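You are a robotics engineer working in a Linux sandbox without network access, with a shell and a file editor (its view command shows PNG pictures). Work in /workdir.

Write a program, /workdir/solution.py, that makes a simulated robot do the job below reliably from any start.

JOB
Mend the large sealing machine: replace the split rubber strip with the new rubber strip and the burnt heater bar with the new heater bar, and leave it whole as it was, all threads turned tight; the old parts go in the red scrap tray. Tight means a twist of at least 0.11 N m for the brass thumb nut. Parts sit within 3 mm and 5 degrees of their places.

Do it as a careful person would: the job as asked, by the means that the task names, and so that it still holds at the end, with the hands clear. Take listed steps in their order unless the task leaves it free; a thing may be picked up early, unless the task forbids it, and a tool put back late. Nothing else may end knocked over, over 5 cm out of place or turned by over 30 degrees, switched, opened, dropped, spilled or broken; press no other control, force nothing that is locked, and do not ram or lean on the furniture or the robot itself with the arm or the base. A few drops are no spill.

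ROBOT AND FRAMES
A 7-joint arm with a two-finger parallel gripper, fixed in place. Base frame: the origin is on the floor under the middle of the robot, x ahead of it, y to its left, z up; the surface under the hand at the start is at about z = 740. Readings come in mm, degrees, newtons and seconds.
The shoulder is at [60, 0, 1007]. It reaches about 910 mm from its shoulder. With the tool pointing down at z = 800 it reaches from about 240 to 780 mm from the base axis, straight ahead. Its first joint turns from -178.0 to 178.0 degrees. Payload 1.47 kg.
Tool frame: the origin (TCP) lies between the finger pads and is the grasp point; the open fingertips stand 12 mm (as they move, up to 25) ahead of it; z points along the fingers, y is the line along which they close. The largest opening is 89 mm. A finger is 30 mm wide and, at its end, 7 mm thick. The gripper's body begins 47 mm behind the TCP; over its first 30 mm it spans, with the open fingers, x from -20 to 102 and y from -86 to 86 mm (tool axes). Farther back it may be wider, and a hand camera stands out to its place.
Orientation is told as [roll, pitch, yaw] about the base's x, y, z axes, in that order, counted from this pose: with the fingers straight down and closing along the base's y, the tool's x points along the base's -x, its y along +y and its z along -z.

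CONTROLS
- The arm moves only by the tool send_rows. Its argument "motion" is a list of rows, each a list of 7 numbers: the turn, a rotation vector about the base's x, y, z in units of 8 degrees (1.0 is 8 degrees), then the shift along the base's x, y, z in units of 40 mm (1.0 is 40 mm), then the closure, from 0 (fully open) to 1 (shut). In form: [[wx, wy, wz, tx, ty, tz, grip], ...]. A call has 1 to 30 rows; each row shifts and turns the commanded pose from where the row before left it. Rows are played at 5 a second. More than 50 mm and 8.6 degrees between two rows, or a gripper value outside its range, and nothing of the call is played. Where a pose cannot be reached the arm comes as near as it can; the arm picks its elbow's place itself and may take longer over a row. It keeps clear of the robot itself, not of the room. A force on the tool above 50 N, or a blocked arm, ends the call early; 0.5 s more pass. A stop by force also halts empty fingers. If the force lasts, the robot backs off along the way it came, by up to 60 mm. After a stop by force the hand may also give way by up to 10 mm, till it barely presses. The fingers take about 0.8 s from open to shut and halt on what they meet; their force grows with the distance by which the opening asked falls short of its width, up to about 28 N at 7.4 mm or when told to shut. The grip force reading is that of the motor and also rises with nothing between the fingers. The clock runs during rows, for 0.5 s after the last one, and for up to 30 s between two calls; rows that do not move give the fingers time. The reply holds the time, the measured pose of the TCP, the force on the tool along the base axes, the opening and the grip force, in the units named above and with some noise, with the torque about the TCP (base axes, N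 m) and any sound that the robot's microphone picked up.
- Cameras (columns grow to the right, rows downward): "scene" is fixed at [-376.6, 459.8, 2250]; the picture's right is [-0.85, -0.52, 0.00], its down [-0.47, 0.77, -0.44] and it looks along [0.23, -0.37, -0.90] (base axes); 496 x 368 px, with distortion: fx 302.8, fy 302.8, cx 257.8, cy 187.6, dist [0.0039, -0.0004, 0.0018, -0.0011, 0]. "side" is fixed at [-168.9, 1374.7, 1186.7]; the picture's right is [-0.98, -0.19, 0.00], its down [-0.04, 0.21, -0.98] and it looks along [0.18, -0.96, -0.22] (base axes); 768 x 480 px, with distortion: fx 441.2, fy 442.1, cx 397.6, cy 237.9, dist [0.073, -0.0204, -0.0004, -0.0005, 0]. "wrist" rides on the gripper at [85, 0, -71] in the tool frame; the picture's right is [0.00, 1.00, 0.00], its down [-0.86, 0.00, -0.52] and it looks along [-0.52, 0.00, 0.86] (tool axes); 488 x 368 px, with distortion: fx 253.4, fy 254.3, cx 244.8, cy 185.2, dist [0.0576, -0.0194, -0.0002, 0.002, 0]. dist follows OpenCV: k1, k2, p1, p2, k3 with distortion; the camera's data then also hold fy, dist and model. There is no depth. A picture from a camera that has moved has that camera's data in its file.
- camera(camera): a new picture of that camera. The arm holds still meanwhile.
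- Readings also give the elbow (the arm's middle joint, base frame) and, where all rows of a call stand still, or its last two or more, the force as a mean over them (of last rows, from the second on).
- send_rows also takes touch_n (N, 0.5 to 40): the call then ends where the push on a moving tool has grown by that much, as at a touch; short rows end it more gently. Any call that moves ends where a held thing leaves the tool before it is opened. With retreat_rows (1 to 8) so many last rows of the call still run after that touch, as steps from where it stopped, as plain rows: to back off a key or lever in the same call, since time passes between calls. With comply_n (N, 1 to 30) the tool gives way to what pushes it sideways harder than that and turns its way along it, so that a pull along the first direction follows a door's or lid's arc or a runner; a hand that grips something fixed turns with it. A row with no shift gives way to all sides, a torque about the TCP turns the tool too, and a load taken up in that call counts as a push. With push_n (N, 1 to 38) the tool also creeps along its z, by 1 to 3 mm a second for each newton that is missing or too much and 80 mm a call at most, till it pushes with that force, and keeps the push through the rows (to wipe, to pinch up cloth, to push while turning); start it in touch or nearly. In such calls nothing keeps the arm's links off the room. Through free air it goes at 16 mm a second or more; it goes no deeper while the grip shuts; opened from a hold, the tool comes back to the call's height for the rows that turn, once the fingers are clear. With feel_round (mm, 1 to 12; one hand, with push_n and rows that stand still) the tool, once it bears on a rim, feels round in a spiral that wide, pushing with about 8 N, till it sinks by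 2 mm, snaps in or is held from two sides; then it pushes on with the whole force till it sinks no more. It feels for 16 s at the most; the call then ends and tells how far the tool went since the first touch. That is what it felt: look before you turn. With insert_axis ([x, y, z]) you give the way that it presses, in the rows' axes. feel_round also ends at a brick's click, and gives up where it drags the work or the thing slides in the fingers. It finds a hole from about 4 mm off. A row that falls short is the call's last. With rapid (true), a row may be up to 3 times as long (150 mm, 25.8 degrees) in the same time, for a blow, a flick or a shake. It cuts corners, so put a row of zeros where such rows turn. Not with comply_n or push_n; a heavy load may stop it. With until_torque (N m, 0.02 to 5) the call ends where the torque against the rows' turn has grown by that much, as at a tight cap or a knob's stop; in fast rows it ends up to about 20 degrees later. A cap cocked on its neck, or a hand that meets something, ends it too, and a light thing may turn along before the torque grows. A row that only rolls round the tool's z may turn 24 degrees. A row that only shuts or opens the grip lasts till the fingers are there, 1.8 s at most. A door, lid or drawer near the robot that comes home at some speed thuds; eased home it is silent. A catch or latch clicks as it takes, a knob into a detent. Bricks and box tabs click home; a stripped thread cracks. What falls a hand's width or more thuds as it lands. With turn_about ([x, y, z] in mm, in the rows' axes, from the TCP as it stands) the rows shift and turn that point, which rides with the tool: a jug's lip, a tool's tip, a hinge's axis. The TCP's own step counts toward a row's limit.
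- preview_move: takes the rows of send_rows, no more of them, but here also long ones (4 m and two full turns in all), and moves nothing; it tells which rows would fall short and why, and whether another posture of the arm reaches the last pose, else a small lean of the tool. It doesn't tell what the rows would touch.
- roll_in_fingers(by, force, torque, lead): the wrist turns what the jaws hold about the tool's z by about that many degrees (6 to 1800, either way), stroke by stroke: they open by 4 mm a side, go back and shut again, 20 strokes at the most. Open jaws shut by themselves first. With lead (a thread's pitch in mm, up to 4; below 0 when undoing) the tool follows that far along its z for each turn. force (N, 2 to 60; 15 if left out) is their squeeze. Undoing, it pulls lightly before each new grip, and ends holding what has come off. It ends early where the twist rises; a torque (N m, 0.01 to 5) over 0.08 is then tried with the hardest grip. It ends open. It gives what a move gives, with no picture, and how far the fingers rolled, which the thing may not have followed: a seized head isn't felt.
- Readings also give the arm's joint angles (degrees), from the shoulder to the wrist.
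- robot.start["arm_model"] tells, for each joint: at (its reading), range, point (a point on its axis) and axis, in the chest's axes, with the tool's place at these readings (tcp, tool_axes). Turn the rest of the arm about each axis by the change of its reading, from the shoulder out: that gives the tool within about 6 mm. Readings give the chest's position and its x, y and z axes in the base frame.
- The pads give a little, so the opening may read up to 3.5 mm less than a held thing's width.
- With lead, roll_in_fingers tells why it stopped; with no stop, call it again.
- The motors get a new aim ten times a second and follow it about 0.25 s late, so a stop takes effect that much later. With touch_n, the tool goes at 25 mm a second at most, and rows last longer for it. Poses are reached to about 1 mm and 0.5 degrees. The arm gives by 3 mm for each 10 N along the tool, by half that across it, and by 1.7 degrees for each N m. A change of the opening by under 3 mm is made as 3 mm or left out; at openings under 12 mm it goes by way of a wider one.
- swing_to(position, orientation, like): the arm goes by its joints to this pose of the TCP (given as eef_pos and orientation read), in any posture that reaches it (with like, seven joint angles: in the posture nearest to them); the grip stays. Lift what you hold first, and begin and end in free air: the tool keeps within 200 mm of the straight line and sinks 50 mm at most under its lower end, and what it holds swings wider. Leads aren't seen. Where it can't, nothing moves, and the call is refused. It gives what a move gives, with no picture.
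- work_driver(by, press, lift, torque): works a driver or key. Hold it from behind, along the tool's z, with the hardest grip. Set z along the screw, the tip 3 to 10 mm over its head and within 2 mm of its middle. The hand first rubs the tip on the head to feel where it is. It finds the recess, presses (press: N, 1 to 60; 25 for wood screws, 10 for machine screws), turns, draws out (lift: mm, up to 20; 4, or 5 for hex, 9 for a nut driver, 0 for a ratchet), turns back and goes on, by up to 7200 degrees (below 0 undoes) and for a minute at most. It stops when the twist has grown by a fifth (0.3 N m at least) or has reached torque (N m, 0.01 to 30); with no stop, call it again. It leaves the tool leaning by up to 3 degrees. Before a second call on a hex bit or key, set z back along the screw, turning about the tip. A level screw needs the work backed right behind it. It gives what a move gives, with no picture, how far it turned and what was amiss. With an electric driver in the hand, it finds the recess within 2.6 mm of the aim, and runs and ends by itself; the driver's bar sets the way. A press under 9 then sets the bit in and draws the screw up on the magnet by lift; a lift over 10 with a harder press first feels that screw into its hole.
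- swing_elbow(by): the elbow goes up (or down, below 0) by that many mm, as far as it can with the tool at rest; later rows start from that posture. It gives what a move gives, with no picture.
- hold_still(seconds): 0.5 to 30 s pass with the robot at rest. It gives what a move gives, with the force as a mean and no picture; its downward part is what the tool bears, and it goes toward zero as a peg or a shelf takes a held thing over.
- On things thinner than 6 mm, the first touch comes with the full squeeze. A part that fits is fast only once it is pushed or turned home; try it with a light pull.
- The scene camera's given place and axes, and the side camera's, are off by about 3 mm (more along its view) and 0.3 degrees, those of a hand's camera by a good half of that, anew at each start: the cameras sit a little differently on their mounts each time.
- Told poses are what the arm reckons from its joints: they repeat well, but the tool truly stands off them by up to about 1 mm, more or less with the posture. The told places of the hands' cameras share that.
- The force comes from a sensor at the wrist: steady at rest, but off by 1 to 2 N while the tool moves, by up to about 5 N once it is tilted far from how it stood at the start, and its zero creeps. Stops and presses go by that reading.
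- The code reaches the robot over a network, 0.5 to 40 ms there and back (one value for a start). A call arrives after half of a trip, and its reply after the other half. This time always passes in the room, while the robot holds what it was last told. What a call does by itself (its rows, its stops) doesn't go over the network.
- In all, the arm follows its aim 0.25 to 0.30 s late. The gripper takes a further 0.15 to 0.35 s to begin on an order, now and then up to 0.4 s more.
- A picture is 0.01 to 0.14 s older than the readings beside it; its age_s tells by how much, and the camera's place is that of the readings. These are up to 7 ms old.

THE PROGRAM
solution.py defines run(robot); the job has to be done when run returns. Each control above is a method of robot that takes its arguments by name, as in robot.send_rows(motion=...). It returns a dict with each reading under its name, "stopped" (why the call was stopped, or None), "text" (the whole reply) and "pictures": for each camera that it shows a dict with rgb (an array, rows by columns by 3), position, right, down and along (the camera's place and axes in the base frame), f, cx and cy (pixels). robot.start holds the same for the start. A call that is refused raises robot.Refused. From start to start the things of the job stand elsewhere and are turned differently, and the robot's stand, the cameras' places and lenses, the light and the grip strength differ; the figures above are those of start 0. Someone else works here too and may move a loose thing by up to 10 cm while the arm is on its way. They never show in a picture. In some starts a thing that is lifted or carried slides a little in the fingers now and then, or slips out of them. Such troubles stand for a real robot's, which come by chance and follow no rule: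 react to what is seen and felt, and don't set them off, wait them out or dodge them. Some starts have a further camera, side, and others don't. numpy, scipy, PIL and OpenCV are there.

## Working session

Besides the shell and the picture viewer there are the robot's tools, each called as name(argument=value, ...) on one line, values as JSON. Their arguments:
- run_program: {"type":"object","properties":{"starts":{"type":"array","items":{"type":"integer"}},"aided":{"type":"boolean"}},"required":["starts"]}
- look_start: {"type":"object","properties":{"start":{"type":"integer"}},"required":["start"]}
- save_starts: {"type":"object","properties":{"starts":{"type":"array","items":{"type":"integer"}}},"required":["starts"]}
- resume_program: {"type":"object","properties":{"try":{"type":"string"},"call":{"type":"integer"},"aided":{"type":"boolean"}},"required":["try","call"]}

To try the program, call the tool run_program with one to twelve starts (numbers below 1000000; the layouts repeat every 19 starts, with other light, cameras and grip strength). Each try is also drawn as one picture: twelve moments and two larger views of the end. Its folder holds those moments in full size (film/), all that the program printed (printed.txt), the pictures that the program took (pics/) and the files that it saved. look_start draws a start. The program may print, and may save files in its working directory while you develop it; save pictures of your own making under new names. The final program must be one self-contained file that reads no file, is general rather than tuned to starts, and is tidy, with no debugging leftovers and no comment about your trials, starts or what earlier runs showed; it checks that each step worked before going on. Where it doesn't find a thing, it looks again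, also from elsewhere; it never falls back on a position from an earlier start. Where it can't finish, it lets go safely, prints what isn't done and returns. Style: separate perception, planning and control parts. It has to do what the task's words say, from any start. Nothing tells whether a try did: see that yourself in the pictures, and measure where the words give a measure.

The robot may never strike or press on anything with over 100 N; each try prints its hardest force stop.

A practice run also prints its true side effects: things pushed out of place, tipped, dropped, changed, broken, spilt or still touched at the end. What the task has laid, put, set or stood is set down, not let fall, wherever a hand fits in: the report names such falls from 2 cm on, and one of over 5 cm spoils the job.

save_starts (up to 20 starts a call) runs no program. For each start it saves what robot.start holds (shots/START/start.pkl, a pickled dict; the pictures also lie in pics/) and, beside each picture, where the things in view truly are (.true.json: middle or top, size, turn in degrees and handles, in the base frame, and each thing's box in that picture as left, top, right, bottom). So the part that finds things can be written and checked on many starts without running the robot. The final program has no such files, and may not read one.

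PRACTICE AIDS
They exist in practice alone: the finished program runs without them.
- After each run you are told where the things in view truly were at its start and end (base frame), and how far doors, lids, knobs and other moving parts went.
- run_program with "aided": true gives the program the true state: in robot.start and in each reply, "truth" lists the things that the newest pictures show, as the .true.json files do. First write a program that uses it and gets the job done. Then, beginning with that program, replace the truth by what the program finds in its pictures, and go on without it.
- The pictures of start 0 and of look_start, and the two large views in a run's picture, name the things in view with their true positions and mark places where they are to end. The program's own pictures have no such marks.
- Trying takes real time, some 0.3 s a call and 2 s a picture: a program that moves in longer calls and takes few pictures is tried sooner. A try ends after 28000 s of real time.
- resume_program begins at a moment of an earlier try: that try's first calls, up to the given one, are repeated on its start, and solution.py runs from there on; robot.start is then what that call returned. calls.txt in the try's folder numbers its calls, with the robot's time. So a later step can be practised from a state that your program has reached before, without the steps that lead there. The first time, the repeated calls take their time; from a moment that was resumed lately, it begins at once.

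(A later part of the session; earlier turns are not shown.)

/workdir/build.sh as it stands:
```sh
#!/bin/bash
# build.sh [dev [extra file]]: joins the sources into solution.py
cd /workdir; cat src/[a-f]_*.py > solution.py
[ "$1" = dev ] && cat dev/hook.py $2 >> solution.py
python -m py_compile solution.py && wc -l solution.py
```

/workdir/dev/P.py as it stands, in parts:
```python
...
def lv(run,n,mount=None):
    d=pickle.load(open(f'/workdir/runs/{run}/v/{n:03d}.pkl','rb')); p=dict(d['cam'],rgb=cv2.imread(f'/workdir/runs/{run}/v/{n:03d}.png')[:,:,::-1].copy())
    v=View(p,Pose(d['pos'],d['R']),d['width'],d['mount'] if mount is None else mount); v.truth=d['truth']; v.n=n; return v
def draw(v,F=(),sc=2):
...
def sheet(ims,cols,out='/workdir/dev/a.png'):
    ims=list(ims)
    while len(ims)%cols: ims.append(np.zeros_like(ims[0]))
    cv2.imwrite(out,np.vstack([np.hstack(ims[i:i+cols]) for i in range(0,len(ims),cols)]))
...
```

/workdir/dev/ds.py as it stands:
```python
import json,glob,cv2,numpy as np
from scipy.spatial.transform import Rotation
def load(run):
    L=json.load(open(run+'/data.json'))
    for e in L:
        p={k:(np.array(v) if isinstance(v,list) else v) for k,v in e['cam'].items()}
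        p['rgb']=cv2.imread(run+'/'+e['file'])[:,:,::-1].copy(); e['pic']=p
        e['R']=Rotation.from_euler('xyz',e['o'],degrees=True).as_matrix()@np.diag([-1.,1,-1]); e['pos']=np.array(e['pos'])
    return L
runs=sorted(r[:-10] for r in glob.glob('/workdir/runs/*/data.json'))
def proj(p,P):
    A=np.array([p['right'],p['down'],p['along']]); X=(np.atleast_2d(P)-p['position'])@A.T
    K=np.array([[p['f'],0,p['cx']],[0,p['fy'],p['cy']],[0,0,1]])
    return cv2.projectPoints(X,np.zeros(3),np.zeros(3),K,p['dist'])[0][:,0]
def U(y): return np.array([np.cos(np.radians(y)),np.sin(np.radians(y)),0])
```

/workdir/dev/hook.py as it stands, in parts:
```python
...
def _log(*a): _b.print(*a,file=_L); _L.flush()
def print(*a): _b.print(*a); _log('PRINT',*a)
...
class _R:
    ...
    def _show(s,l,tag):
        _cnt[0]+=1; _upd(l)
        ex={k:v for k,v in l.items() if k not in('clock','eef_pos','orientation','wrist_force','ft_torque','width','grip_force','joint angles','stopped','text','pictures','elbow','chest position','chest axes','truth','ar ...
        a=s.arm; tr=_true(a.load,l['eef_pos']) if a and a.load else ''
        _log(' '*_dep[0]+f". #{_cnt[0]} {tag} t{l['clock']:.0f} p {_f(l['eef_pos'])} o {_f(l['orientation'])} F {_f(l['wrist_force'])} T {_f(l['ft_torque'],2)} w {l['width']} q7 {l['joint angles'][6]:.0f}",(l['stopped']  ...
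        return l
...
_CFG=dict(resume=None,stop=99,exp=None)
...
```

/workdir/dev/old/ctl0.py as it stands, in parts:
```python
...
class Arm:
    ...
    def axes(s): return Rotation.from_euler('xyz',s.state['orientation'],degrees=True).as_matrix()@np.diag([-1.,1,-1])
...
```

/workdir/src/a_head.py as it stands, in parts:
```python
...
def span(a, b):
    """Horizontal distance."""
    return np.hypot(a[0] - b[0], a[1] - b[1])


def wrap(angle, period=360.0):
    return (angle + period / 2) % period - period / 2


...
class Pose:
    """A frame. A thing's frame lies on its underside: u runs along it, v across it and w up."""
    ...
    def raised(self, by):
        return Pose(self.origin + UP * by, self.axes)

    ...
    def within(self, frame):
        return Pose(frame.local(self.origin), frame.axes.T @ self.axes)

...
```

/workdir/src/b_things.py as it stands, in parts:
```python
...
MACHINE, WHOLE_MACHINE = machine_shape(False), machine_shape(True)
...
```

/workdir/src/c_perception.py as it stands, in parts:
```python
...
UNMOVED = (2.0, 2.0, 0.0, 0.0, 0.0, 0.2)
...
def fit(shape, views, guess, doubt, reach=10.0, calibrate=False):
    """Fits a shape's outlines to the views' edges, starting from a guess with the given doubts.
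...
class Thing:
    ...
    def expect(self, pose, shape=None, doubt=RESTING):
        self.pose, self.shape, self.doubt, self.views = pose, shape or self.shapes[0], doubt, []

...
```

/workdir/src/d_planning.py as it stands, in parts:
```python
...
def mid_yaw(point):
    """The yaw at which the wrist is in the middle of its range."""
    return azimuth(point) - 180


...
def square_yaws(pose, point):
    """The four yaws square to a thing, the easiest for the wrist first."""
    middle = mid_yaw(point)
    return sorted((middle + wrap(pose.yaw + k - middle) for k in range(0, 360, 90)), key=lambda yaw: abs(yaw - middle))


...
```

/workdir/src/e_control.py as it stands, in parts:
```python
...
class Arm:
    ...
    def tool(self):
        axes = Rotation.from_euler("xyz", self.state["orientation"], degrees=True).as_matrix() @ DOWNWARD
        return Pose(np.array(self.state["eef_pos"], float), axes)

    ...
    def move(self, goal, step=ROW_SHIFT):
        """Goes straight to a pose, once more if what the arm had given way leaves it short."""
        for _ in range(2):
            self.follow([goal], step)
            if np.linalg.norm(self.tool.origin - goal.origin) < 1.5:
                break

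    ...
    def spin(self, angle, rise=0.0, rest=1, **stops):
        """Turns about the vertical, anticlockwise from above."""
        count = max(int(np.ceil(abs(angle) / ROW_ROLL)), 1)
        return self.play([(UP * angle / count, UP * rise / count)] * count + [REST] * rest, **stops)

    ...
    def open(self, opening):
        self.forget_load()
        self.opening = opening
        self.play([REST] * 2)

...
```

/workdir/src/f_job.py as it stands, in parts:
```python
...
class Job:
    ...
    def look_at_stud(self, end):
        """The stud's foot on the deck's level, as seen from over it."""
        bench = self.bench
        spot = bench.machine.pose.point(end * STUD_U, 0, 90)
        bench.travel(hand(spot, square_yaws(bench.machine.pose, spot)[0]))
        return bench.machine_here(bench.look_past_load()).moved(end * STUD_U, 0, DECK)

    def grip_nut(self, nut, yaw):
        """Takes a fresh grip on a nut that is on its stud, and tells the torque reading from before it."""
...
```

```bash
cd /workdir && grep '^S' runs/022_start8/log.txt | cut -c1-150
```

```text
S stroke False -286.90000000000003 [0.05, 0.12, 0.01] TRUE 434 244 777 y118 t1 767 786
S stroke False -287.0 [0.02, 0.09, -0.03] TRUE 434 244 776 y-162 t0 766 786
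S stroke False -287.2 [0.1, 0.14, 0.0] TRUE 434 244 776 y-81 t0 766 785
S stroke False -286.89982546685326 [-0.04, -0.08, 0.01] TRUE 434 244 775 y-1 t1 765 785
S stroke False -287.00104720419694 [0.05, 0.3, -0.02] TRUE 434 244 774 y80 t0 765 784
S stroke False -287.20087267105026 [-0.04, 0.11, 0.01] TRUE 434 244 774 y160 t1 764 784
S stroke True -200.3999127334931 [-0.06, 0.03, -0.04] TRUE 434 244 774 y-34 t0 764 783
S stroke True -11.899999999999999 [-0.18, 0.07, -0.08] TRUE 434 244 774 y-41 t1 764 783
S stroke True -9.899999999999999 [-0.13, 0.0, -0.06] TRUE 434 244 774 y-44 t1 764 783
S stroke True -12.499825466853274 [0.01, -0.04, -0.15] TRUE 434 244 774 y-45 t0 764 783
S stroke True -7.3997381999476275 [-0.16, 0.02, -0.05] TRUE 434 244 774 y-44 t1 764 783
S stroke True -7.299825466853278 [0.0, 0.04, -0.06] TRUE 434 244 774 y-45 t0 764 783
S -14.6 0.20 0.09 0.13 0.03 -0.01 -0.05 | TRUE 434 244 774 y-52 t0 764 783 27.3
S -22.7 0.18 0.16 0.03 -0.03 0.00 0.05 | TRUE 434 244 774 y-57 t0 764 783 28.3
S -30.5 0.25 0.14 0.02 0.00 0.01 0.00 | TRUE 434 245 774 y-62 t0 764 783 28.1
S -38.4 0.22 0.18 0.14 0.11 0.09 0.10 | TRUE 434 245 774 y-66 t0 764 783 27.4
S -46.8 0.14 0.10 0.08 0.08 0.06 0.07 | TRUE 434 245 774 y-67 t0 764 783 27.7
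S -54.6 0.20 0.13 0.09 0.07 0.09 0.05 | TRUE 434 245 774 y-67 t0 764 783 28.3
S -62.4 0.22 0.14 0.10 0.11 0.09 0.08 | TRUE 434 245 774 y-68 t0 764 783 28.0
S -70.5 0.17 0.12 0.11 0.08 0.06 0.09 | TRUE 434 245 774 y-68 t0 764 783 27.9
S -78.6 0.21 0.13 0.09 0.11 0.05 0.08 | TRUE 434 245 774 y-69 t0 764 783 28.0
S -86.7 0.22 0.16 0.14 0.09 0.10 0.08 | TRUE 434 245 774 y-69 t0 764 783 27.5
S -94.6 0.17 0.12 0.09 0.10 0.08 0.08 | TRUE 434 245 774 y-69 t1 764 783 28.0
S -102.6 0.15 0.17 0.07 0.13 0.05 0.08 | TRUE 434 245 774 y-70 t1 764 783 28.3
S -110.5 0.20 0.16 0.12 0.11 0.09 0.09 | TRUE 434 245 774 y-70 t1 764 783 28.2
S -118.5 0.12 0.11 0.09 0.08 0.09 0.06 | TRUE 434 245 774 y-71 t0 764 783 28.3
S -126.4 0.20 0.17 0.10 0.12 0.08 0.07 | TRUE 434 245 774 y-71 t1 764 783 28.1
S -134.5 0.22 0.17 0.14 0.11 0.10 0.09 | TRUE 434 245 774 y-72 t0 764 783 28.1
S -142.6 0.16 0.12 0.13 0.12 0.06 0.08 | TRUE 434 245 774 y-72 t1 764 783 27.8
S -150.5 0.22 0.13 0.15 0.09 0.07 0.12 | TRUE 435 245 774 y-72 t1 764 783 27.8
S -158.6 0.23 0.05 0.06 0.08 0.06 0.08 | TRUE 435 245 774 y-73 t1 764 783 27.8
S -166.7 0.16 0.10 0.07 0.06 0.06 0.09 | TRUE 435 245 774 y-73 t1 764 783 27.9
S -174.3 0.18 0.09 0.09 0.03 0.01 0.04 | TRUE 435 245 774 y-73 t0 764 783 27.5
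S -182.5 0.20 0.11 0.13 0.09 0.08 0.10 | TRUE 435 245 774 y-74 t1 764 783 27.9
S -199.2 -0.16 -0.12 -0.07 0.00 | TRUE 435 245 774 y-73 t0 764 783 27.7
S -191.0 -0.35 -0.18 -0.13 -0.07 | TRUE 435 245 774 y-72 t0 764 783 27.8
S -183.1 -0.14 -0.10 -0.05 0.00 | TRUE 435 245 774 y-72 t0 764 783 28.3
S -175.1 -0.17 -0.03 -0.05 -0.04 | TRUE 435 245 774 y-71 t0 764 783 28.0
S -167.2 -0.28 -0.14 -0.07 0.01 | TRUE 435 245 774 y-70 t0 764 783 28.0
S -159.2 -0.11 -0.10 -0.06 -0.07 | TRUE 435 245 774 y-70 t0 764 783 28.1
S -151.0 -0.19 -0.11 -0.04 -0.02 | TRUE 435 245 774 y-69 t1 764 783 27.0
S -143.2 -0.18 -0.12 -0.03 -0.01 | TRUE 435 245 774 y-68 t1 764 783 28.4
S -135.1 -0.24 -0.12 -0.09 -0.05 | TRUE 435 245 774 y-61 t1 764 783 27.7
S -127.1 -0.14 -0.05 -0.04 -0.04 | TRUE 435 245 774 y-53 t1 764 783 27.8
S -119.1 -0.10 -0.04 -0.04 -0.04 | TRUE 435 245 774 y-45 t1 764 783 27.6
S -110.8 -0.05 -0.04 -0.04 -0.03 | TRUE 435 245 774 y-36 t1 764 783 27.9
```

```bash
cd /workdir && cat > dev/exp.py <<'E'
def _exp(job):
    global NUT_RISE, NUT_OPENING
    arm,nut=job.arm,job.bench.nuts[1]; stud=nut.pose; first=mid_yaw(stud.origin)+140
    def ny(): return min(_T['brass thumb nut'],key=lambda t:span(t['centre'],arm.tool.origin))['yaw']
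    def recentre():
        nonlocal stud
        arm.open(29); arm.move(arm.tool.raised(20)); stud=job.look_at_stud(1); nut.expect(stud)
    def loosen():
        global NUT_RISE, NUT_OPENING
        NUT_RISE,NUT_OPENING=38.3,29; recentre(); job.grip_nut(nut,first-250)
        for k in range(12):
            if -5<ny()<100: break
            arm.spin(20)
        _log('S loosened',ny())
    for k in range(7):
        job.grip_nut(nut,first); arm.spin(-280 if k<6 else -170,rise=-.54)
    _log('S start',ny())
    sq=square_yaws(stud,stud.origin); across=[y for y in sq if abs(wrap(y-stud.yaw,180))<5][0]
    def trace(tag,n,a,rest=1):
        out=[]
        for k in range(n): arm.spin(a,rest=rest); out.append(f"{ny():.0f}/{arm.state['ft_torque'][2]:.2f}")
        _log('S',tag,' '.join(out))
    for rise in (35.7,):
        NUT_RISE=rise; NUT_OPENING=26
        for j in range(4): job.grip_nut(nut,across+20); trace(f'rise {rise}',5,-8)
    loosen(); job.grip_nut(nut,first); trace('cont',4,-60)
    for tq,force in ((0.12,15),(0.16,28),(0.3,60)):
        loosen(); job.grip_nut(nut,across)
        for j in range(2):
            r=arm.robot.r.roll_in_fingers(by=200,force=force,torque=tq,lead=0.7); arm.state=arm.robot._show(r,'roll')
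            _log('S roll',tq,force,ny(),{k:v for k,v in r.items() if k not in('clock','eef_pos','orientation','wrist_force','width','grip_force','joint angles','text','pictures','elbow','chest position','chest axes','truth','arm_model')})
    arm.open(29)
_CFG.update(resume=('021_start8',10),exp=_exp)
E
./build.sh dev dev/exp.py
```

```text
1564 solution.py
```

resume_program(try="021_start8", call=323, aided=true)

```text
start 8: the program ran to its end; ended at 892 s after 152 calls; force stops 0; side effects: none; picture: runs/023_start8/film.png
truly, at the start (base frame, mm): large vacuum sealer middle [462.0, 368.0, 759.0], turned -90.0 degrees; new heater bar middle [515.0, 88.0, 746.0], turned 8.0 degrees; brass thumb nut middle [434.0, 489.0, 776.0], turned -90.0 degrees; brass thumb nut middle [434.0, 245.0, 774.0], turned -90.0 degrees; foam ring middle [476.0, 368.0, 769.0], turned -90.0 degrees; foam ring middle [552.0, 368.0, 769.0], turned -90.0 degrees; new rubber strip middle [699.0, 285.0, 747.0], turned -92.0 degrees; split rubber strip middle [594.0, 368.0, 768.0], turned -90.0 degrees; burnt heater bar middle [434.0, 368.0, 769.0], turned -90.0 degrees; scrap top [548.0, -24.0, 744.0], turned -90.0 degrees; red scrap tray middle [548.0, -24.0, 751.0], turned -90.0 degrees
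truly, at the end (base frame, mm): large vacuum sealer middle [463.0, 366.0, 759.0], turned -91.0 degrees; new heater bar middle [435.0, 366.0, 769.0], turned 89.0 degrees; brass thumb nut middle [478.0, 489.0, 776.0], turned 156.0 degrees; brass thumb nut middle [434.0, 244.0, 774.0], turned -69.0 degrees; foam ring middle [477.0, 366.0, 769.0], turned -91.0 degrees; foam ring middle [553.0, 365.0, 769.0], turned -91.0 degrees; new rubber strip middle [595.0, 364.0, 768.0], turned -91.0 degrees; split rubber strip middle [549.0, -1.0, 751.0], turned -180.0 degrees; burnt heater bar middle [548.0, -46.0, 750.0], turned -180.0 degrees; scrap top [548.0, -24.0, 744.0], turned -90.0 degrees; large sealer lid middle [567.0, 365.0, 753.0], turned to 180.0 degrees (shut 0.0, open 180.0); red scrap tray middle [548.0, -24.0, 751.0], turned -90.0 degrees; white card box lid flap middle [513.0, 519.0, 741.0], turned to -0.2 degrees (shut 90.0, open 0.0)
truly, parts that move: large sealer lid turns from 0 (shut) to 180 (open) degrees: 180 at the start, 180 to 180 on the way, 180 at the end; white card box lid flap turns from 90 (shut) to 0 (open) degrees: -0.2 at the start, -0.2 to -0.1 on the way, -0.2 at the end; white card box right lid wing turns from 90 (shut) to 0 (open) degrees: -0 at the start, -0 to -0 on the way, -0 at the end; white card box lid turns from 90 (shut) to 0 (open) degrees: -0 at the start, -0 to -0 on the way, -0 at the end; white card box left lid wing turns from 90 (shut) to 0 (open) degrees: 0 at the start, 0 to 0 on the way, 0 at the end
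```

```bash
cd /workdir && grep '^S\|PRINT' runs/023_start8/log.txt | cut -c1-450
```

```text
S start -12.0
S rise 35.7 -20/-0.02 -28/0.03 -36/0.04 -44/0.11 -52/0.13
S rise 35.7 -56/0.16 -57/0.13 -60/0.16 -64/0.26 -68/0.19
S rise 35.7 -69/0.22 -69/0.21 -69/0.14 -70/0.17 -70/0.20
S rise 35.7 -70/0.14 -70/0.25 -71/0.16 -71/0.20 -71/0.26
S loosened 8.0
S cont -52/0.21 -70/0.27 -70/0.11 -71/0.22
S loosened 9.0
S roll 0.12 15 -43.0 {'stopped': 'the twist at the wrist rose to the torque asked for', 'mean force': [0.33, 0.33, 0.31], 'ft_torque': [-0.05, 0.06, -0.01], 'fingers rolled': 40.0, 'strokes': 2}
S roll 0.12 15 -44.0 {'stopped': 'the twist at the wrist rose to the torque asked for', 'mean force': [0.37, 0.41, 0.24], 'ft_torque': [-0.07, 0.07, -0.01], 'fingers rolled': 0.0, 'strokes': 2}
S loosened -4.0
S roll 0.16 28 -49.0 {'stopped': 'the twist at the wrist rose to the torque asked for', 'mean force': [0.17, 0.33, 0.38], 'ft_torque': [-0.04, 0.06, 0.0], 'fingers rolled': 30.0, 'strokes': 2}
S roll 0.16 28 -52.0 {'stopped': 'the twist at the wrist rose to the torque asked for', 'mean force': [0.28, 0.33, 0.31], 'ft_torque': [-0.07, 0.04, 0.0], 'fingers rolled': 1.0, 'strokes': 2}
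S loosened 9.0
S roll 0.3 60 -69.0 {'stopped': None, 'mean force': [0.18, -0.04, 0.31], 'ft_torque': [-0.06, 0.02, 0.0], 'fingers rolled': 200.0, 'strokes': 2}
S roll 0.3 60 -69.0 {'stopped': 'the twist at the wrist rose to the torque asked for', 'mean force': [0.34, 0.24, 0.31], 'ft_torque': [-0.04, 0.05, 0.0], 'fingers rolled': 17.0, 'strokes': 2}
```

```bash
cd /workdir && grep -h -B1 '< machine_here' runs/021_start*/log.txt | grep -v '^--' | paste - - | tr -s ' \t' ' ' | awk '{print $2,$5,$6,$7,$11,$12,$14}' | tr '\n' ';'; echo; grep -h 'find_machine mount' runs/021*/log.txt; cat > dev/t7.py <<'E'
exec(open('/workdir/dev/P.py').read())
d=pickle.load(open('/workdir/runs/021_start8/state9.pkl','rb')); M=Pose(*d['things'][0]['pose']); print(M.origin,M.yaw,M.axes[2])
ims=[]
for n in (22,30):
    v=lv('021_start8',n); f=fit(MACHINE,[v],M,UNMOVED,reach=5.0); print(f.along,f.across,f.misfit,f.pose.within(M).origin); ims.append(draw(v,[f],3)[:800])
    f=fit(MACHINE,[v],M,(2,2,1.,.3,.3,.3),reach=5.0); print(f.along,f.across,f.misfit,f.pose.within(M).origin,f.pose.axes[2])
sheet(ims,1)
E
python dev/t7.py
```

```text
v13 1.00 1.00 m0.09 local -0.00 0.00;v20 1.00 1.00 m0.03 local -0.49 0.00;v21 1.00 1.00 m0.16 local 0.00 -0.00;v22 1.00 1.00 m0.13 local -0.28 -0.00;v23 1.00 1.00 m0.11 local -0.30 0.00;v27 1.00 0.53 m2.06 local -0.19 -0.00;v13 1.00 1.00 m0.03 local 0.09 -0.00;v19 1.00 1.00 m0.04 local -0.41 -0.00;v20 1.00 1.00 m0.13 local -0.05 -0.00;v21 1.00 1.00 m0.01 local -0.10 0.00;v22 1.00 0.87 m0.62 local -0.01 -0.00;v31 1.00 0.59 m1.86 local 0.10 0.00;v13 1.00 1.00 m0.10 local -0.03 0.00;v25 1.00 1.00 m0.06 local 0.50 0.00;v26 1.00 1.00 m0.07 local 0.18 0.00;v27 1.00 1.00 m0.07 local 0.05 -0.00;v28 1.00 0.87 m0.55 local 0.05 0.00;v32 1.00 0.53 m2.01 local 0.08 -0.00;v13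 1.00 1.00 m0.08 local 0.47 0.00;v13 1.00 1.00 m0.07 local 0.00 0.00;v22 1.00 1.00 m0.06 local -0.25 -0.00;v23 1.00 1.00 m0.10 local 0.20 0.00;v24 1.00 1.00 m0.05 local -0.18 0.00;v25 1.00 0.97 m0.33 local -0.16 0.00;v29 1.00 0.68 m1.54 local -0.26 -0.00;v13 1.00 1.00 m0.04 local -0.18 0.00;v19 1.00 1.00 m0.05 local -0.29 0.00;v20 1.00 1.00 m0.15 local -0.18 0.00;v21 1.00 1.00 m0.03 local -0.28 0.00;v22 1.00 0.77 m1.12 local 0.12 0.00;v26 1.00 0.47 m2.55 local 0.13 0.00;v27 1.00 1.00 m0.15 local 0.23 -0.00;v30 1.00 0.53 m2.15 local 1.73 -0.00;
 < find_machine mount -1.34 1.38 0.95 0.02 0.11 0.16 442.0 266.0 740.0
 < find_machine mount 0.19 0.53 0.19 -0.08 0.30 0.10 484.7 264.6 740.1
 < find_machine mount -0.09 0.70 2.10 -0.17 -0.00 -0.23 286.2 320.4 740.1
 < find_machine mount 1.46 -1.19 2.03 -0.20 0.24 -0.01 424.8 314.7 740.0
 < find_machine mount -1.31 0.29 2.49 -0.08 0.04 -0.13 450.8 269.6 740.2
 < find_machine mount -0.45 -0.53 0.44 -0.02 -0.19 -0.05 434.0 367.0 741.1
[433.97 367.02 741.15] -89.97554775333873 [-0.01  0.    1.  ]
1.0 0.7666666666666667 1.1168996353251848 [0.12 0.79 0.  ]
1.0 0.7666666666666667 1.0887030742230133 [-0.01  0.57  0.31] [-0.01  0.    1.  ]
1.0 0.5333333333333333 2.1455897329209237 [ 1.73  1.03 -0.  ]
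1.0 0.5333333333333333 2.121526062671104 [1.13 0.61 0.35] [-0.01  0.    1.  ]
```

View /workdir/dev/a.png

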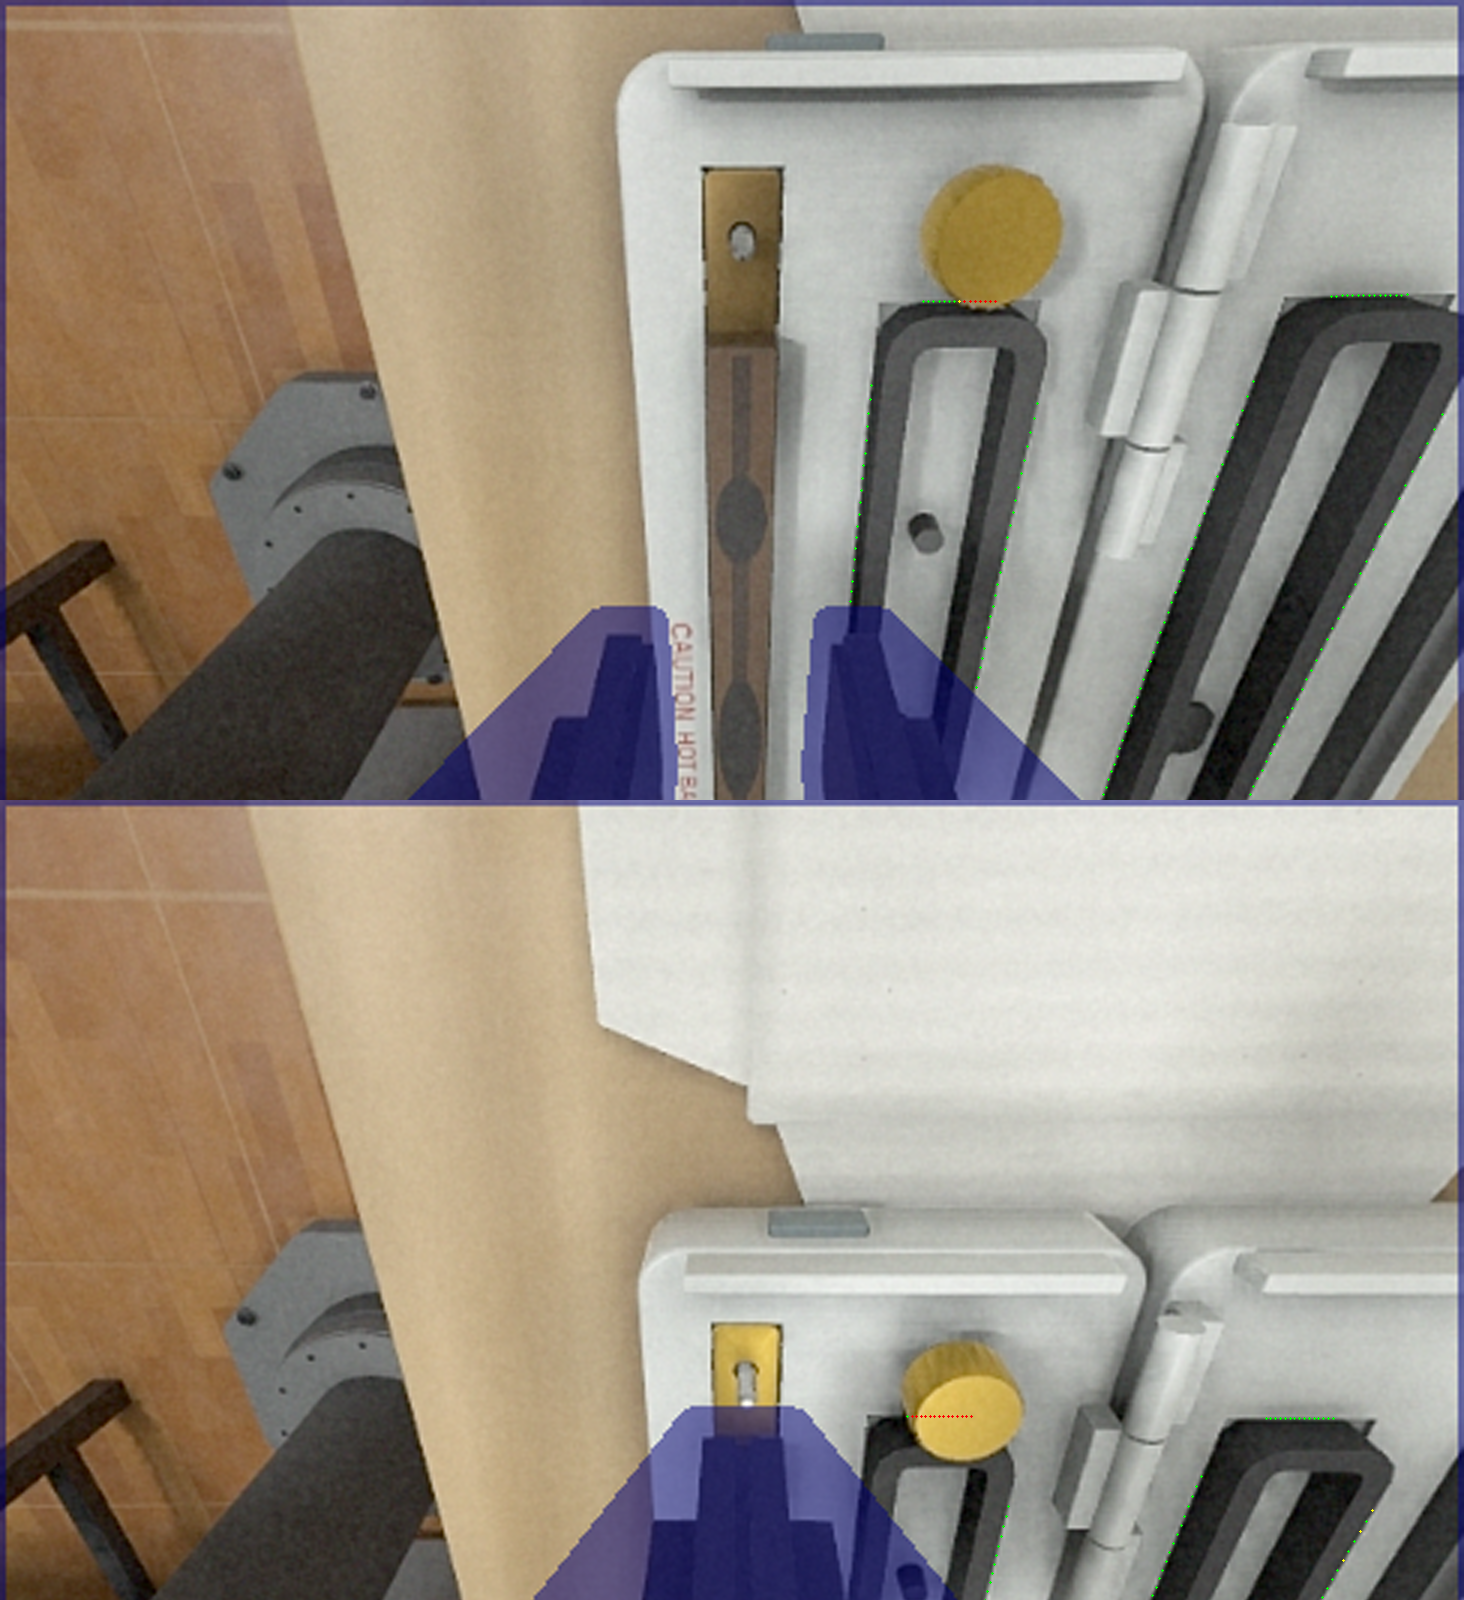

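```bash
cd /workdir && cat build.sh && wc -l src/* dev/hook.py && cat src/a_head.py src/b_things.py
```

```text
#!/bin/bash
# build.sh [dev [extra file]]: joins the sources into solution.py
cd /workdir; cat src/[a-f]_*.py > solution.py
[ "$1" = dev ] && cat dev/hook.py $2 >> solution.py
python -m py_compile solution.py && wc -l solution.py
      0 src/__pycache__
    101 src/a_head.py
    137 src/b_things.py
    316 src/c_perception.py
    180 src/d_planning.py
    143 src/e_control.py
    559 src/f_job.py
     95 dev/hook.py
   1531 totalwc: src/__pycache__: Is a directory
```

```bash
cd /workdir && cat src/c_perception.py
```

```text
# ---------------------------------------------------------------- perception

WOOD_CHROMA = (0.16, 0.33)
MOUNT_DOUBT = np.array([2.0, 2.0, 2.5, 0.2, 0.2, 0.2])
MAP_CELL = 2.0
STIRRED = 2.5

# How far a guessed pose may be off: along u, v and w, then about them.
RESTING = (5.0, 5.0, 0.3, 0.0, 0.1, 3.0)
FALLEN = (5.0, 5.0, 8.0, 0.0, 4.0, 3.0)
UNMOVED = (2.0, 2.0, 0.0, 0.0, 0.0, 0.2)
SHIMMED = (5.0, 5.0, 0.0, 0.3, 0.5, 3.0)
IN_FINGERS = (5.0, 0.2, 1.5, 0.0, 1.5, 0.2)


def ramp(x, low, high):
    return np.clip((x - low) / (high - low), 0.0, 1.0)


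def sample(image, pixels):
    """Bilinear reading of an image at a two-dimensional array of pixel positions."""
    return cv2.remap(image, pixels.astype(np.float32), None, cv2.INTER_LINEAR, borderMode=cv2.BORDER_REPLICATE)


class View:
    """A wrist picture in tones relative to the table's wood, with its camera and the fingers masked.

    mount is the correction of the camera's told pose; all views share it.
    """

    def __init__(self, picture, tool, opening, mount):
        self.picture, self.tool, self.mount = picture, tool, mount
        self.told = Pose(np.array(picture["position"], float),
                         np.column_stack([picture[k] for k in ("right", "down", "along")]))
        self.rgb = picture["rgb"].astype(np.float32)
        self.clear = np.zeros(self.rgb.shape[:2], np.uint8)
        self.clear[2:-2, 2:-2] = 1
        tip = tip_length(opening)
        for side in (1, -1):
            inner = opening / 2 - 0.5
            pad = block((-16, 16), (side * inner, side * (inner + 8.5)), (tip + 0.5, tip - 30))
            link = block((-19, 19), (side * (inner + 3), side * (inner + 24)), (tip - 42, tip - 60))
            self.hide(tool.place(np.vstack([pad, link])))
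        self.hide(tool.place(block((-20, 20), (-90, 90), (tip - 62, tip - 70))))
        self.tones = self.measure_tones()

    @property
    def camera(self):
        return self.told.moved(*self.mount)

    def project(self, points, camera=None):
        """Pixel positions; points far off the optical axis land outside the picture."""
        p = (camera or self.camera).local(points)
        x, y = (np.clip(p[..., i] / np.maximum(p[..., 2], 1.0), -1.5, 1.5) for i in (0, 1))
        k1, k2, p1, p2, k3 = self.picture.get("dist", np.zeros(5))
        r2 = x * x + y * y
        radial = 1 + r2 * (k1 + r2 * (k2 + r2 * k3))
        x, y = (x * radial + 2 * p1 * x * y + p2 * (r2 + 2 * x * x),
                y * radial + 2 * p2 * x * y + p1 * (r2 + 2 * y * y))
        f = self.picture["f"]
        return np.stack([x * f + self.picture["cx"], y * self.picture.get("fy", f) + self.picture["cy"]], -1)

    def hide(self, corners):
        """Masks a convex solid that stands in front of the scene."""
        pixels = self.project(corners).round().astype(np.int32)
        hull = cv2.convexHull(pixels)
        cv2.fillConvexPoly(self.clear, hull, 0)
        cv2.polylines(self.clear, [hull], True, 0, 7)

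    def shows(self, pixels):
        rows, columns = self.clear.shape
        x, y = np.moveaxis(pixels.round().astype(int), -1, 0)
        return self.clear[np.clip(y, 0, rows - 1), np.clip(x, 0, columns - 1)] > 0

    def measure_tones(self):
        log = np.log(cv2.GaussianBlur(self.rgb, (0, 0), 0.6) + 4)
        light, red, yellow = log.mean(2), log[..., 0] - log[..., 1], log[..., 1] - log[..., 2]
        usable = (self.clear > 0) & (light > np.log(50))
        wood, level = np.array(WOOD_CHROMA), np.median(light[self.clear > 0])
        for reach in (0.14, 0.1, 0.07, 0.05):
            alike = usable & (np.hypot(red - wood[0], yellow - wood[1]) < reach)
            if alike.mean() > 0.02:
                wood, level = np.array([np.median(red[alike]), np.median(yellow[alike])]), np.median(light[alike])
        light, red, yellow = (np.float32(t) for t in (light - level, red - wood[0], yellow - wood[1]))
        return {"light": light, "red": red, "yellow": yellow, "warm": red + yellow,
                "blue": light - (red + 2 * yellow) / 3}

    def colours(self):
        """How far each pixel belongs to each class of colour, from 0 to 1."""
        light, red, yellow = (self.tones[k] for k in ("light", "red", "yellow"))
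        neutral = ramp(-red - yellow, 0.12, 0.28)
        scarlet = ramp(red, 0.25, 0.45) * ramp(-yellow, -0.1, 0.05)
        return {"dark": ramp(-light, 0.25, 0.6) * (1 - scarlet),
                "white": neutral * ramp(light, -0.2, 0.15),
                "grey": ramp(0.1 - red - yellow, 0.2, 0.35) * ramp(-light, -0.15, 0.05),
                "red": scarlet,
                "brass": ramp(yellow, 0.18, 0.45) * ramp(-red, -0.28, -0.18)}


def search(shape, views, z, centre, radius, allowed=None):
    """Rough poses of a shape whose frame lies at height z, the likeliest first, from its colour patches."""
    names = sorted({patch[0].split()[-1] for patch in shape.patches})
    margin = int(max(max(map(abs, patch[1:])) for patch in shape.patches) / MAP_CELL) + 1
    inner = int(radius / MAP_CELL)
    half = inner + int(1.3 * margin) + 1
    steps = np.arange(-half, half + 1) * MAP_CELL
    x, y = np.meshgrid(steps + centre[0], steps + centre[1])
    ground = np.stack([x, y, np.full_like(x, z + shape.patch_height)], -1)
    sums, weights = np.zeros(x.shape + (len(names),), np.float32), np.zeros(x.shape, np.float32)
    for view in views:
        pixels = view.project(ground)
        rays = view.camera.origin - ground
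        weight = np.float32(view.shows(pixels) * (rays[..., 2] / np.linalg.norm(rays, axis=-1)) ** 6)
        colours = view.colours()
        sums += np.stack([sample(colours[name], pixels) for name in names], -1) * weight[..., None]
        weights += weight
    layers = [np.where(weights > 1e-3, sums[..., i] / (weights + 1e-9), 0.3).astype(np.float32)
              for i in range(len(names))]

    window = np.arange(half - inner, half + inner + 1)
    du, dv = np.meshgrid(steps[window], steps[window])
    found = []
    for yaw in np.arange(0.0, shape.symmetry, 3.0):
        spin = cv2.getRotationMatrix2D((half, half), yaw, 1.0)
        tables = {name: cv2.integral(cv2.warpAffine(layer, spin, layer.shape), sdepth=cv2.CV_32F)
                  for name, layer in zip(names, layers)}
        score = np.float32(np.hypot(du, dv) <= radius)
        for colour, *bounds in shape.patches:
            u0, u1, v0, v1 = (int(round(b / MAP_CELL)) + extra for b, extra in zip(bounds, (0, 1, 0, 1)))
            left, right, top, bottom = (slice(window[0] + k, window[-1] + k + 1) for k in (u0, u1, v0, v1))
            table = tables[colour.split()[-1]]
            share = (table[bottom, right] - table[top, right] - table[bottom, left] + table[top, left])
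            share /= (u1 - u0) * (v1 - v0)
            score *= np.clip(1 - share if colour.startswith("not") else share, 0.02, 1.0)
        for _ in range(4):
            row, column = np.unravel_index(score.argmax(), score.shape)
            origin = at(centre, z) + du[row, column] * unit(yaw) + dv[row, column] * unit(yaw + 90)
            found.append((score[row, column], Pose.flat(origin, yaw)))
            score[max(row - 8, 0):row + 9, max(column - 20, 0):column + 21] = 0

    best = []
    for score, pose in sorted(found, key=lambda item: -item[0]):
        if (score > 0.004 and len(best) < 4 and (allowed is None or allowed(pose))
                and all(span(pose.origin, other.origin) > 20 for _, other in best)):
            best.append((score, pose))
    return best


@dataclass
class Edges:
    """Points of an outline, in the thing's frame, and where one view shows them."""

    view: View
    points: np.ndarray
    normals: np.ndarray
    targets: np.ndarray
    found: np.ndarray
    across: np.ndarray

    def misses(self, pose, camera=None):
        return ((self.targets - self.view.project(pose.place(self.points), camera)) * self.normals).sum(1)


def silhouette(outline, pose, eye):
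    """Points along an outline's silhouette, seen from above, and its anticlockwise direction there."""
    rays = pose.place(outline.corners) - eye
    flat = rays[:, :2] / np.maximum(-rays[:, 2:], 1.0)
    ring = outline.corners[cv2.convexHull(np.float32(flat * 1000), returnPoints=False)[:, 0]]
    points, directions = [], []
    for a, b in zip(ring, np.roll(ring, -1, 0)):
        length = np.linalg.norm(b - a)
        count = int(np.ceil(length / (1.0 if length < 40 else 3.0)))
        points += [a + (b - a) * (i + 0.5) / count for i in range(count)]
        directions += [(b - a) / max(length, 1e-9)] * count
    points, directions = np.array(points), np.array(directions)
    keep = slice(None) if outline.where is None else outline.where(points)
    return points[keep], directions[keep]


def find_edges(view, outline, pose, reach):
    """Looks for the outline's edge within reach pixels of where the pose puts it."""
    points, directions = silhouette(outline, pose, view.camera.origin)
    pixels = view.project(pose.place(points))
    tangents = view.project(pose.place(points + 0.2 * directions)) - pixels
    tangents /= np.linalg.norm(tangents, axis=1, keepdims=True) + 1e-9
    normals = np.column_stack([-tangents[:, 1], tangents[:, 0]])
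    seen = view.shows(pixels + 3 * normals) & view.shows(pixels - 3 * normals)
    if not seen.any():
        return None
    points, directions, pixels, tangents, normals = (a[seen] for a in (points, directions, pixels, tangents, normals))

    def profile(image, centres, offsets):
        spots = centres[:, None] + offsets[None, :, None] * normals[:, None]
        return sum(sample(image, spots + k * tangents[:, None]) for k in (-0.7, 0.0, 0.7)) / 3

    offsets = np.arange(-reach - 1, reach + 1.1, 0.5)
    tone = outline.sign * profile(view.tones[outline.tone], pixels, offsets)
    fall, offsets = tone[:, :-4] - tone[:, 4:], offsets[2:-2]
    fall *= view.shows(pixels[:, None] + offsets[None, :, None] * normals[:, None])
    best = (fall * np.exp(-0.5 * (offsets / reach) ** 2)).argmax(1)
    found = (fall[np.arange(len(best)), best] > 0.08) & (best > 0) & (best < len(offsets) - 1)
    targets = pixels + offsets[best, None] * normals

    offsets = np.arange(-2.5, 2.6, 0.5)
    colour = profile(view.rgb, targets, offsets)
    step = colour[:, 8] - colour[:, 2]
    slope = np.maximum(((colour[:, 2:] - colour[:, :-2]) * step[:, None]).sum(2), 0.0)
    slope = np.maximum(slope - 0.5 * slope.max(1, keepdims=True), 0.0)
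    targets += ((slope * offsets[1:-1]).sum(1) / (slope.sum(1) + 1e-9))[:, None] * normals
    return Edges(view, points, normals, targets, found, abs(directions[:, 0]) < 0.7)


@dataclass
class Fit:
    """A fitted pose, the shares of the edges along and across the thing that bear it out, and its misfit."""

    shape: Shape
    pose: Pose
    along: float = 0.0
    across: float = 0.0
    misfit: float = np.inf

    @property
    def good(self):
        return self.along > 0.5 and self.across > 0.4


def fit(shape, views, guess, doubt, reach=10.0, calibrate=False):
    """Fits a shape's outlines to the views' edges, starting from a guess with the given doubts.

    With calibrate, the views' shared camera correction is fitted as well.
    """
    mount = views[0].mount
    doubt = np.concatenate([doubt, MOUNT_DOUBT if calibrate else np.zeros(6)])
    free = np.flatnonzero(doubt)
    state = np.concatenate([np.zeros(6), mount])

    def residuals(s):
        pose, cameras = guess.moved(*s[:6]), {view: view.told.moved(*s[6:]) for view in views}
        return np.concatenate([e.misses(pose, cameras[e.view]) for e in edges])

    for width in np.geomspace(reach, 2.0, 5):
        edges = [find_edges(view, outline, guess.moved(*state[:6]), width)
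                 for view in views for outline in shape.outlines]
        edges = [e for e in edges if e]
        if not edges:
            return Fit(shape, guess)
        found = np.concatenate([e.found for e in edges])
        misses = residuals(state)
        slopes = np.column_stack([(misses - residuals(state + 0.01 * np.eye(12)[i])) / 0.01 for i in free])
        change = np.zeros(len(free))
        for scale in np.geomspace(width, width / 5, 6):
            weights = found / (1 + ((misses - slopes @ change) / scale) ** 2) ** 2
            change = np.linalg.solve(slopes.T @ (slopes * weights[:, None]) + np.diag(doubt[free] ** -2.0),
                                     slopes.T @ (misses * weights) - state[free] / doubt[free] ** 2)
        state[free] += change
        mount[:] = state[6:]
        misses = misses - slopes @ change
    misses = np.where(found, np.minimum(abs(misses), 1.5), 1.5)
    across = np.concatenate([e.across for e in edges])
    agrees = misses < 1.0
    misfit = sum(weight * np.mean(misses[part] ** 2) for part, weight in ((~across, 1), (across, 2)) if part.any())
    return Fit(shape, guess.moved(*state[:6]), agrees[~across].sum() / max((~across).sum(), 10),
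               agrees[across].mean() if across.sum() > 5 else 1.0, misfit)


def recognise(shapes, views, guess, doubt):
    """The best fit among the ways in which a thing may lie."""
    return min((fit(shape, views, guess, doubt) for shape in shapes), key=lambda result: result.misfit)


@dataclass(eq=False)
class Thing:
    """What is known of a thing: the ways it may lie (upright first), its pose and the views that show it there."""

    name: str
    shapes: tuple
    shape: Shape = None
    pose: Pose = None
    doubt: tuple = RESTING
    loose: bool = False
    views: list = field(default_factory=list)

    def expect(self, pose, shape=None, doubt=RESTING):
        self.pose, self.shape, self.doubt, self.views = pose, shape or self.shapes[0], doubt, []

    def spot(self, views, levels, centre, radius, allowed):
        """Searches the views for the thing on any of the levels; tells whether it was found."""
        rough = [item for level in levels for item in search(self.shapes[0], views, level, centre, radius, allowed)]
        for score, pose in sorted(rough, key=lambda item: -item[0]):
            doubt = RESTING if pose.origin[2] == TABLE else FALLEN
            result = recognise(self.shapes, views, pose, doubt)
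            if result.good and (score > 0.25 or min(result.along, result.across) > 0.65):
                self.expect(result.pose, result.shape, doubt)
                return True
        return False

    def follow(self, view):
        """Takes in a new view and tells how far the thing is from where it was thought to be."""
        result = recognise(self.shapes, [view], self.pose, self.doubt)
        if not result.good:
            return np.inf
        shift = result.pose.gap(self.pose, self.shape.size[0])
        self.views = self.views[-5:] + [view] if shift < STIRRED else [view]
        result = recognise(self.shapes, self.views, result.pose.at_height(self.pose.origin[2]), self.doubt)
        self.pose, self.shape = result.pose, result.shape
        return shift


def calibrate(views, guess):
    """The machine's pose and the camera's correction, from views at several turns of the wrist."""
    pose = fit(WHOLE_MACHINE, views, guess, SHIMMED, calibrate=True).pose
    resting = pose.at_height(TABLE + abs(pose.axes[2, 0]) * MACHINE_LENGTH / 2)
    return fit(WHOLE_MACHINE, views, resting, SHIMMED, reach=4.0, calibrate=True)
```

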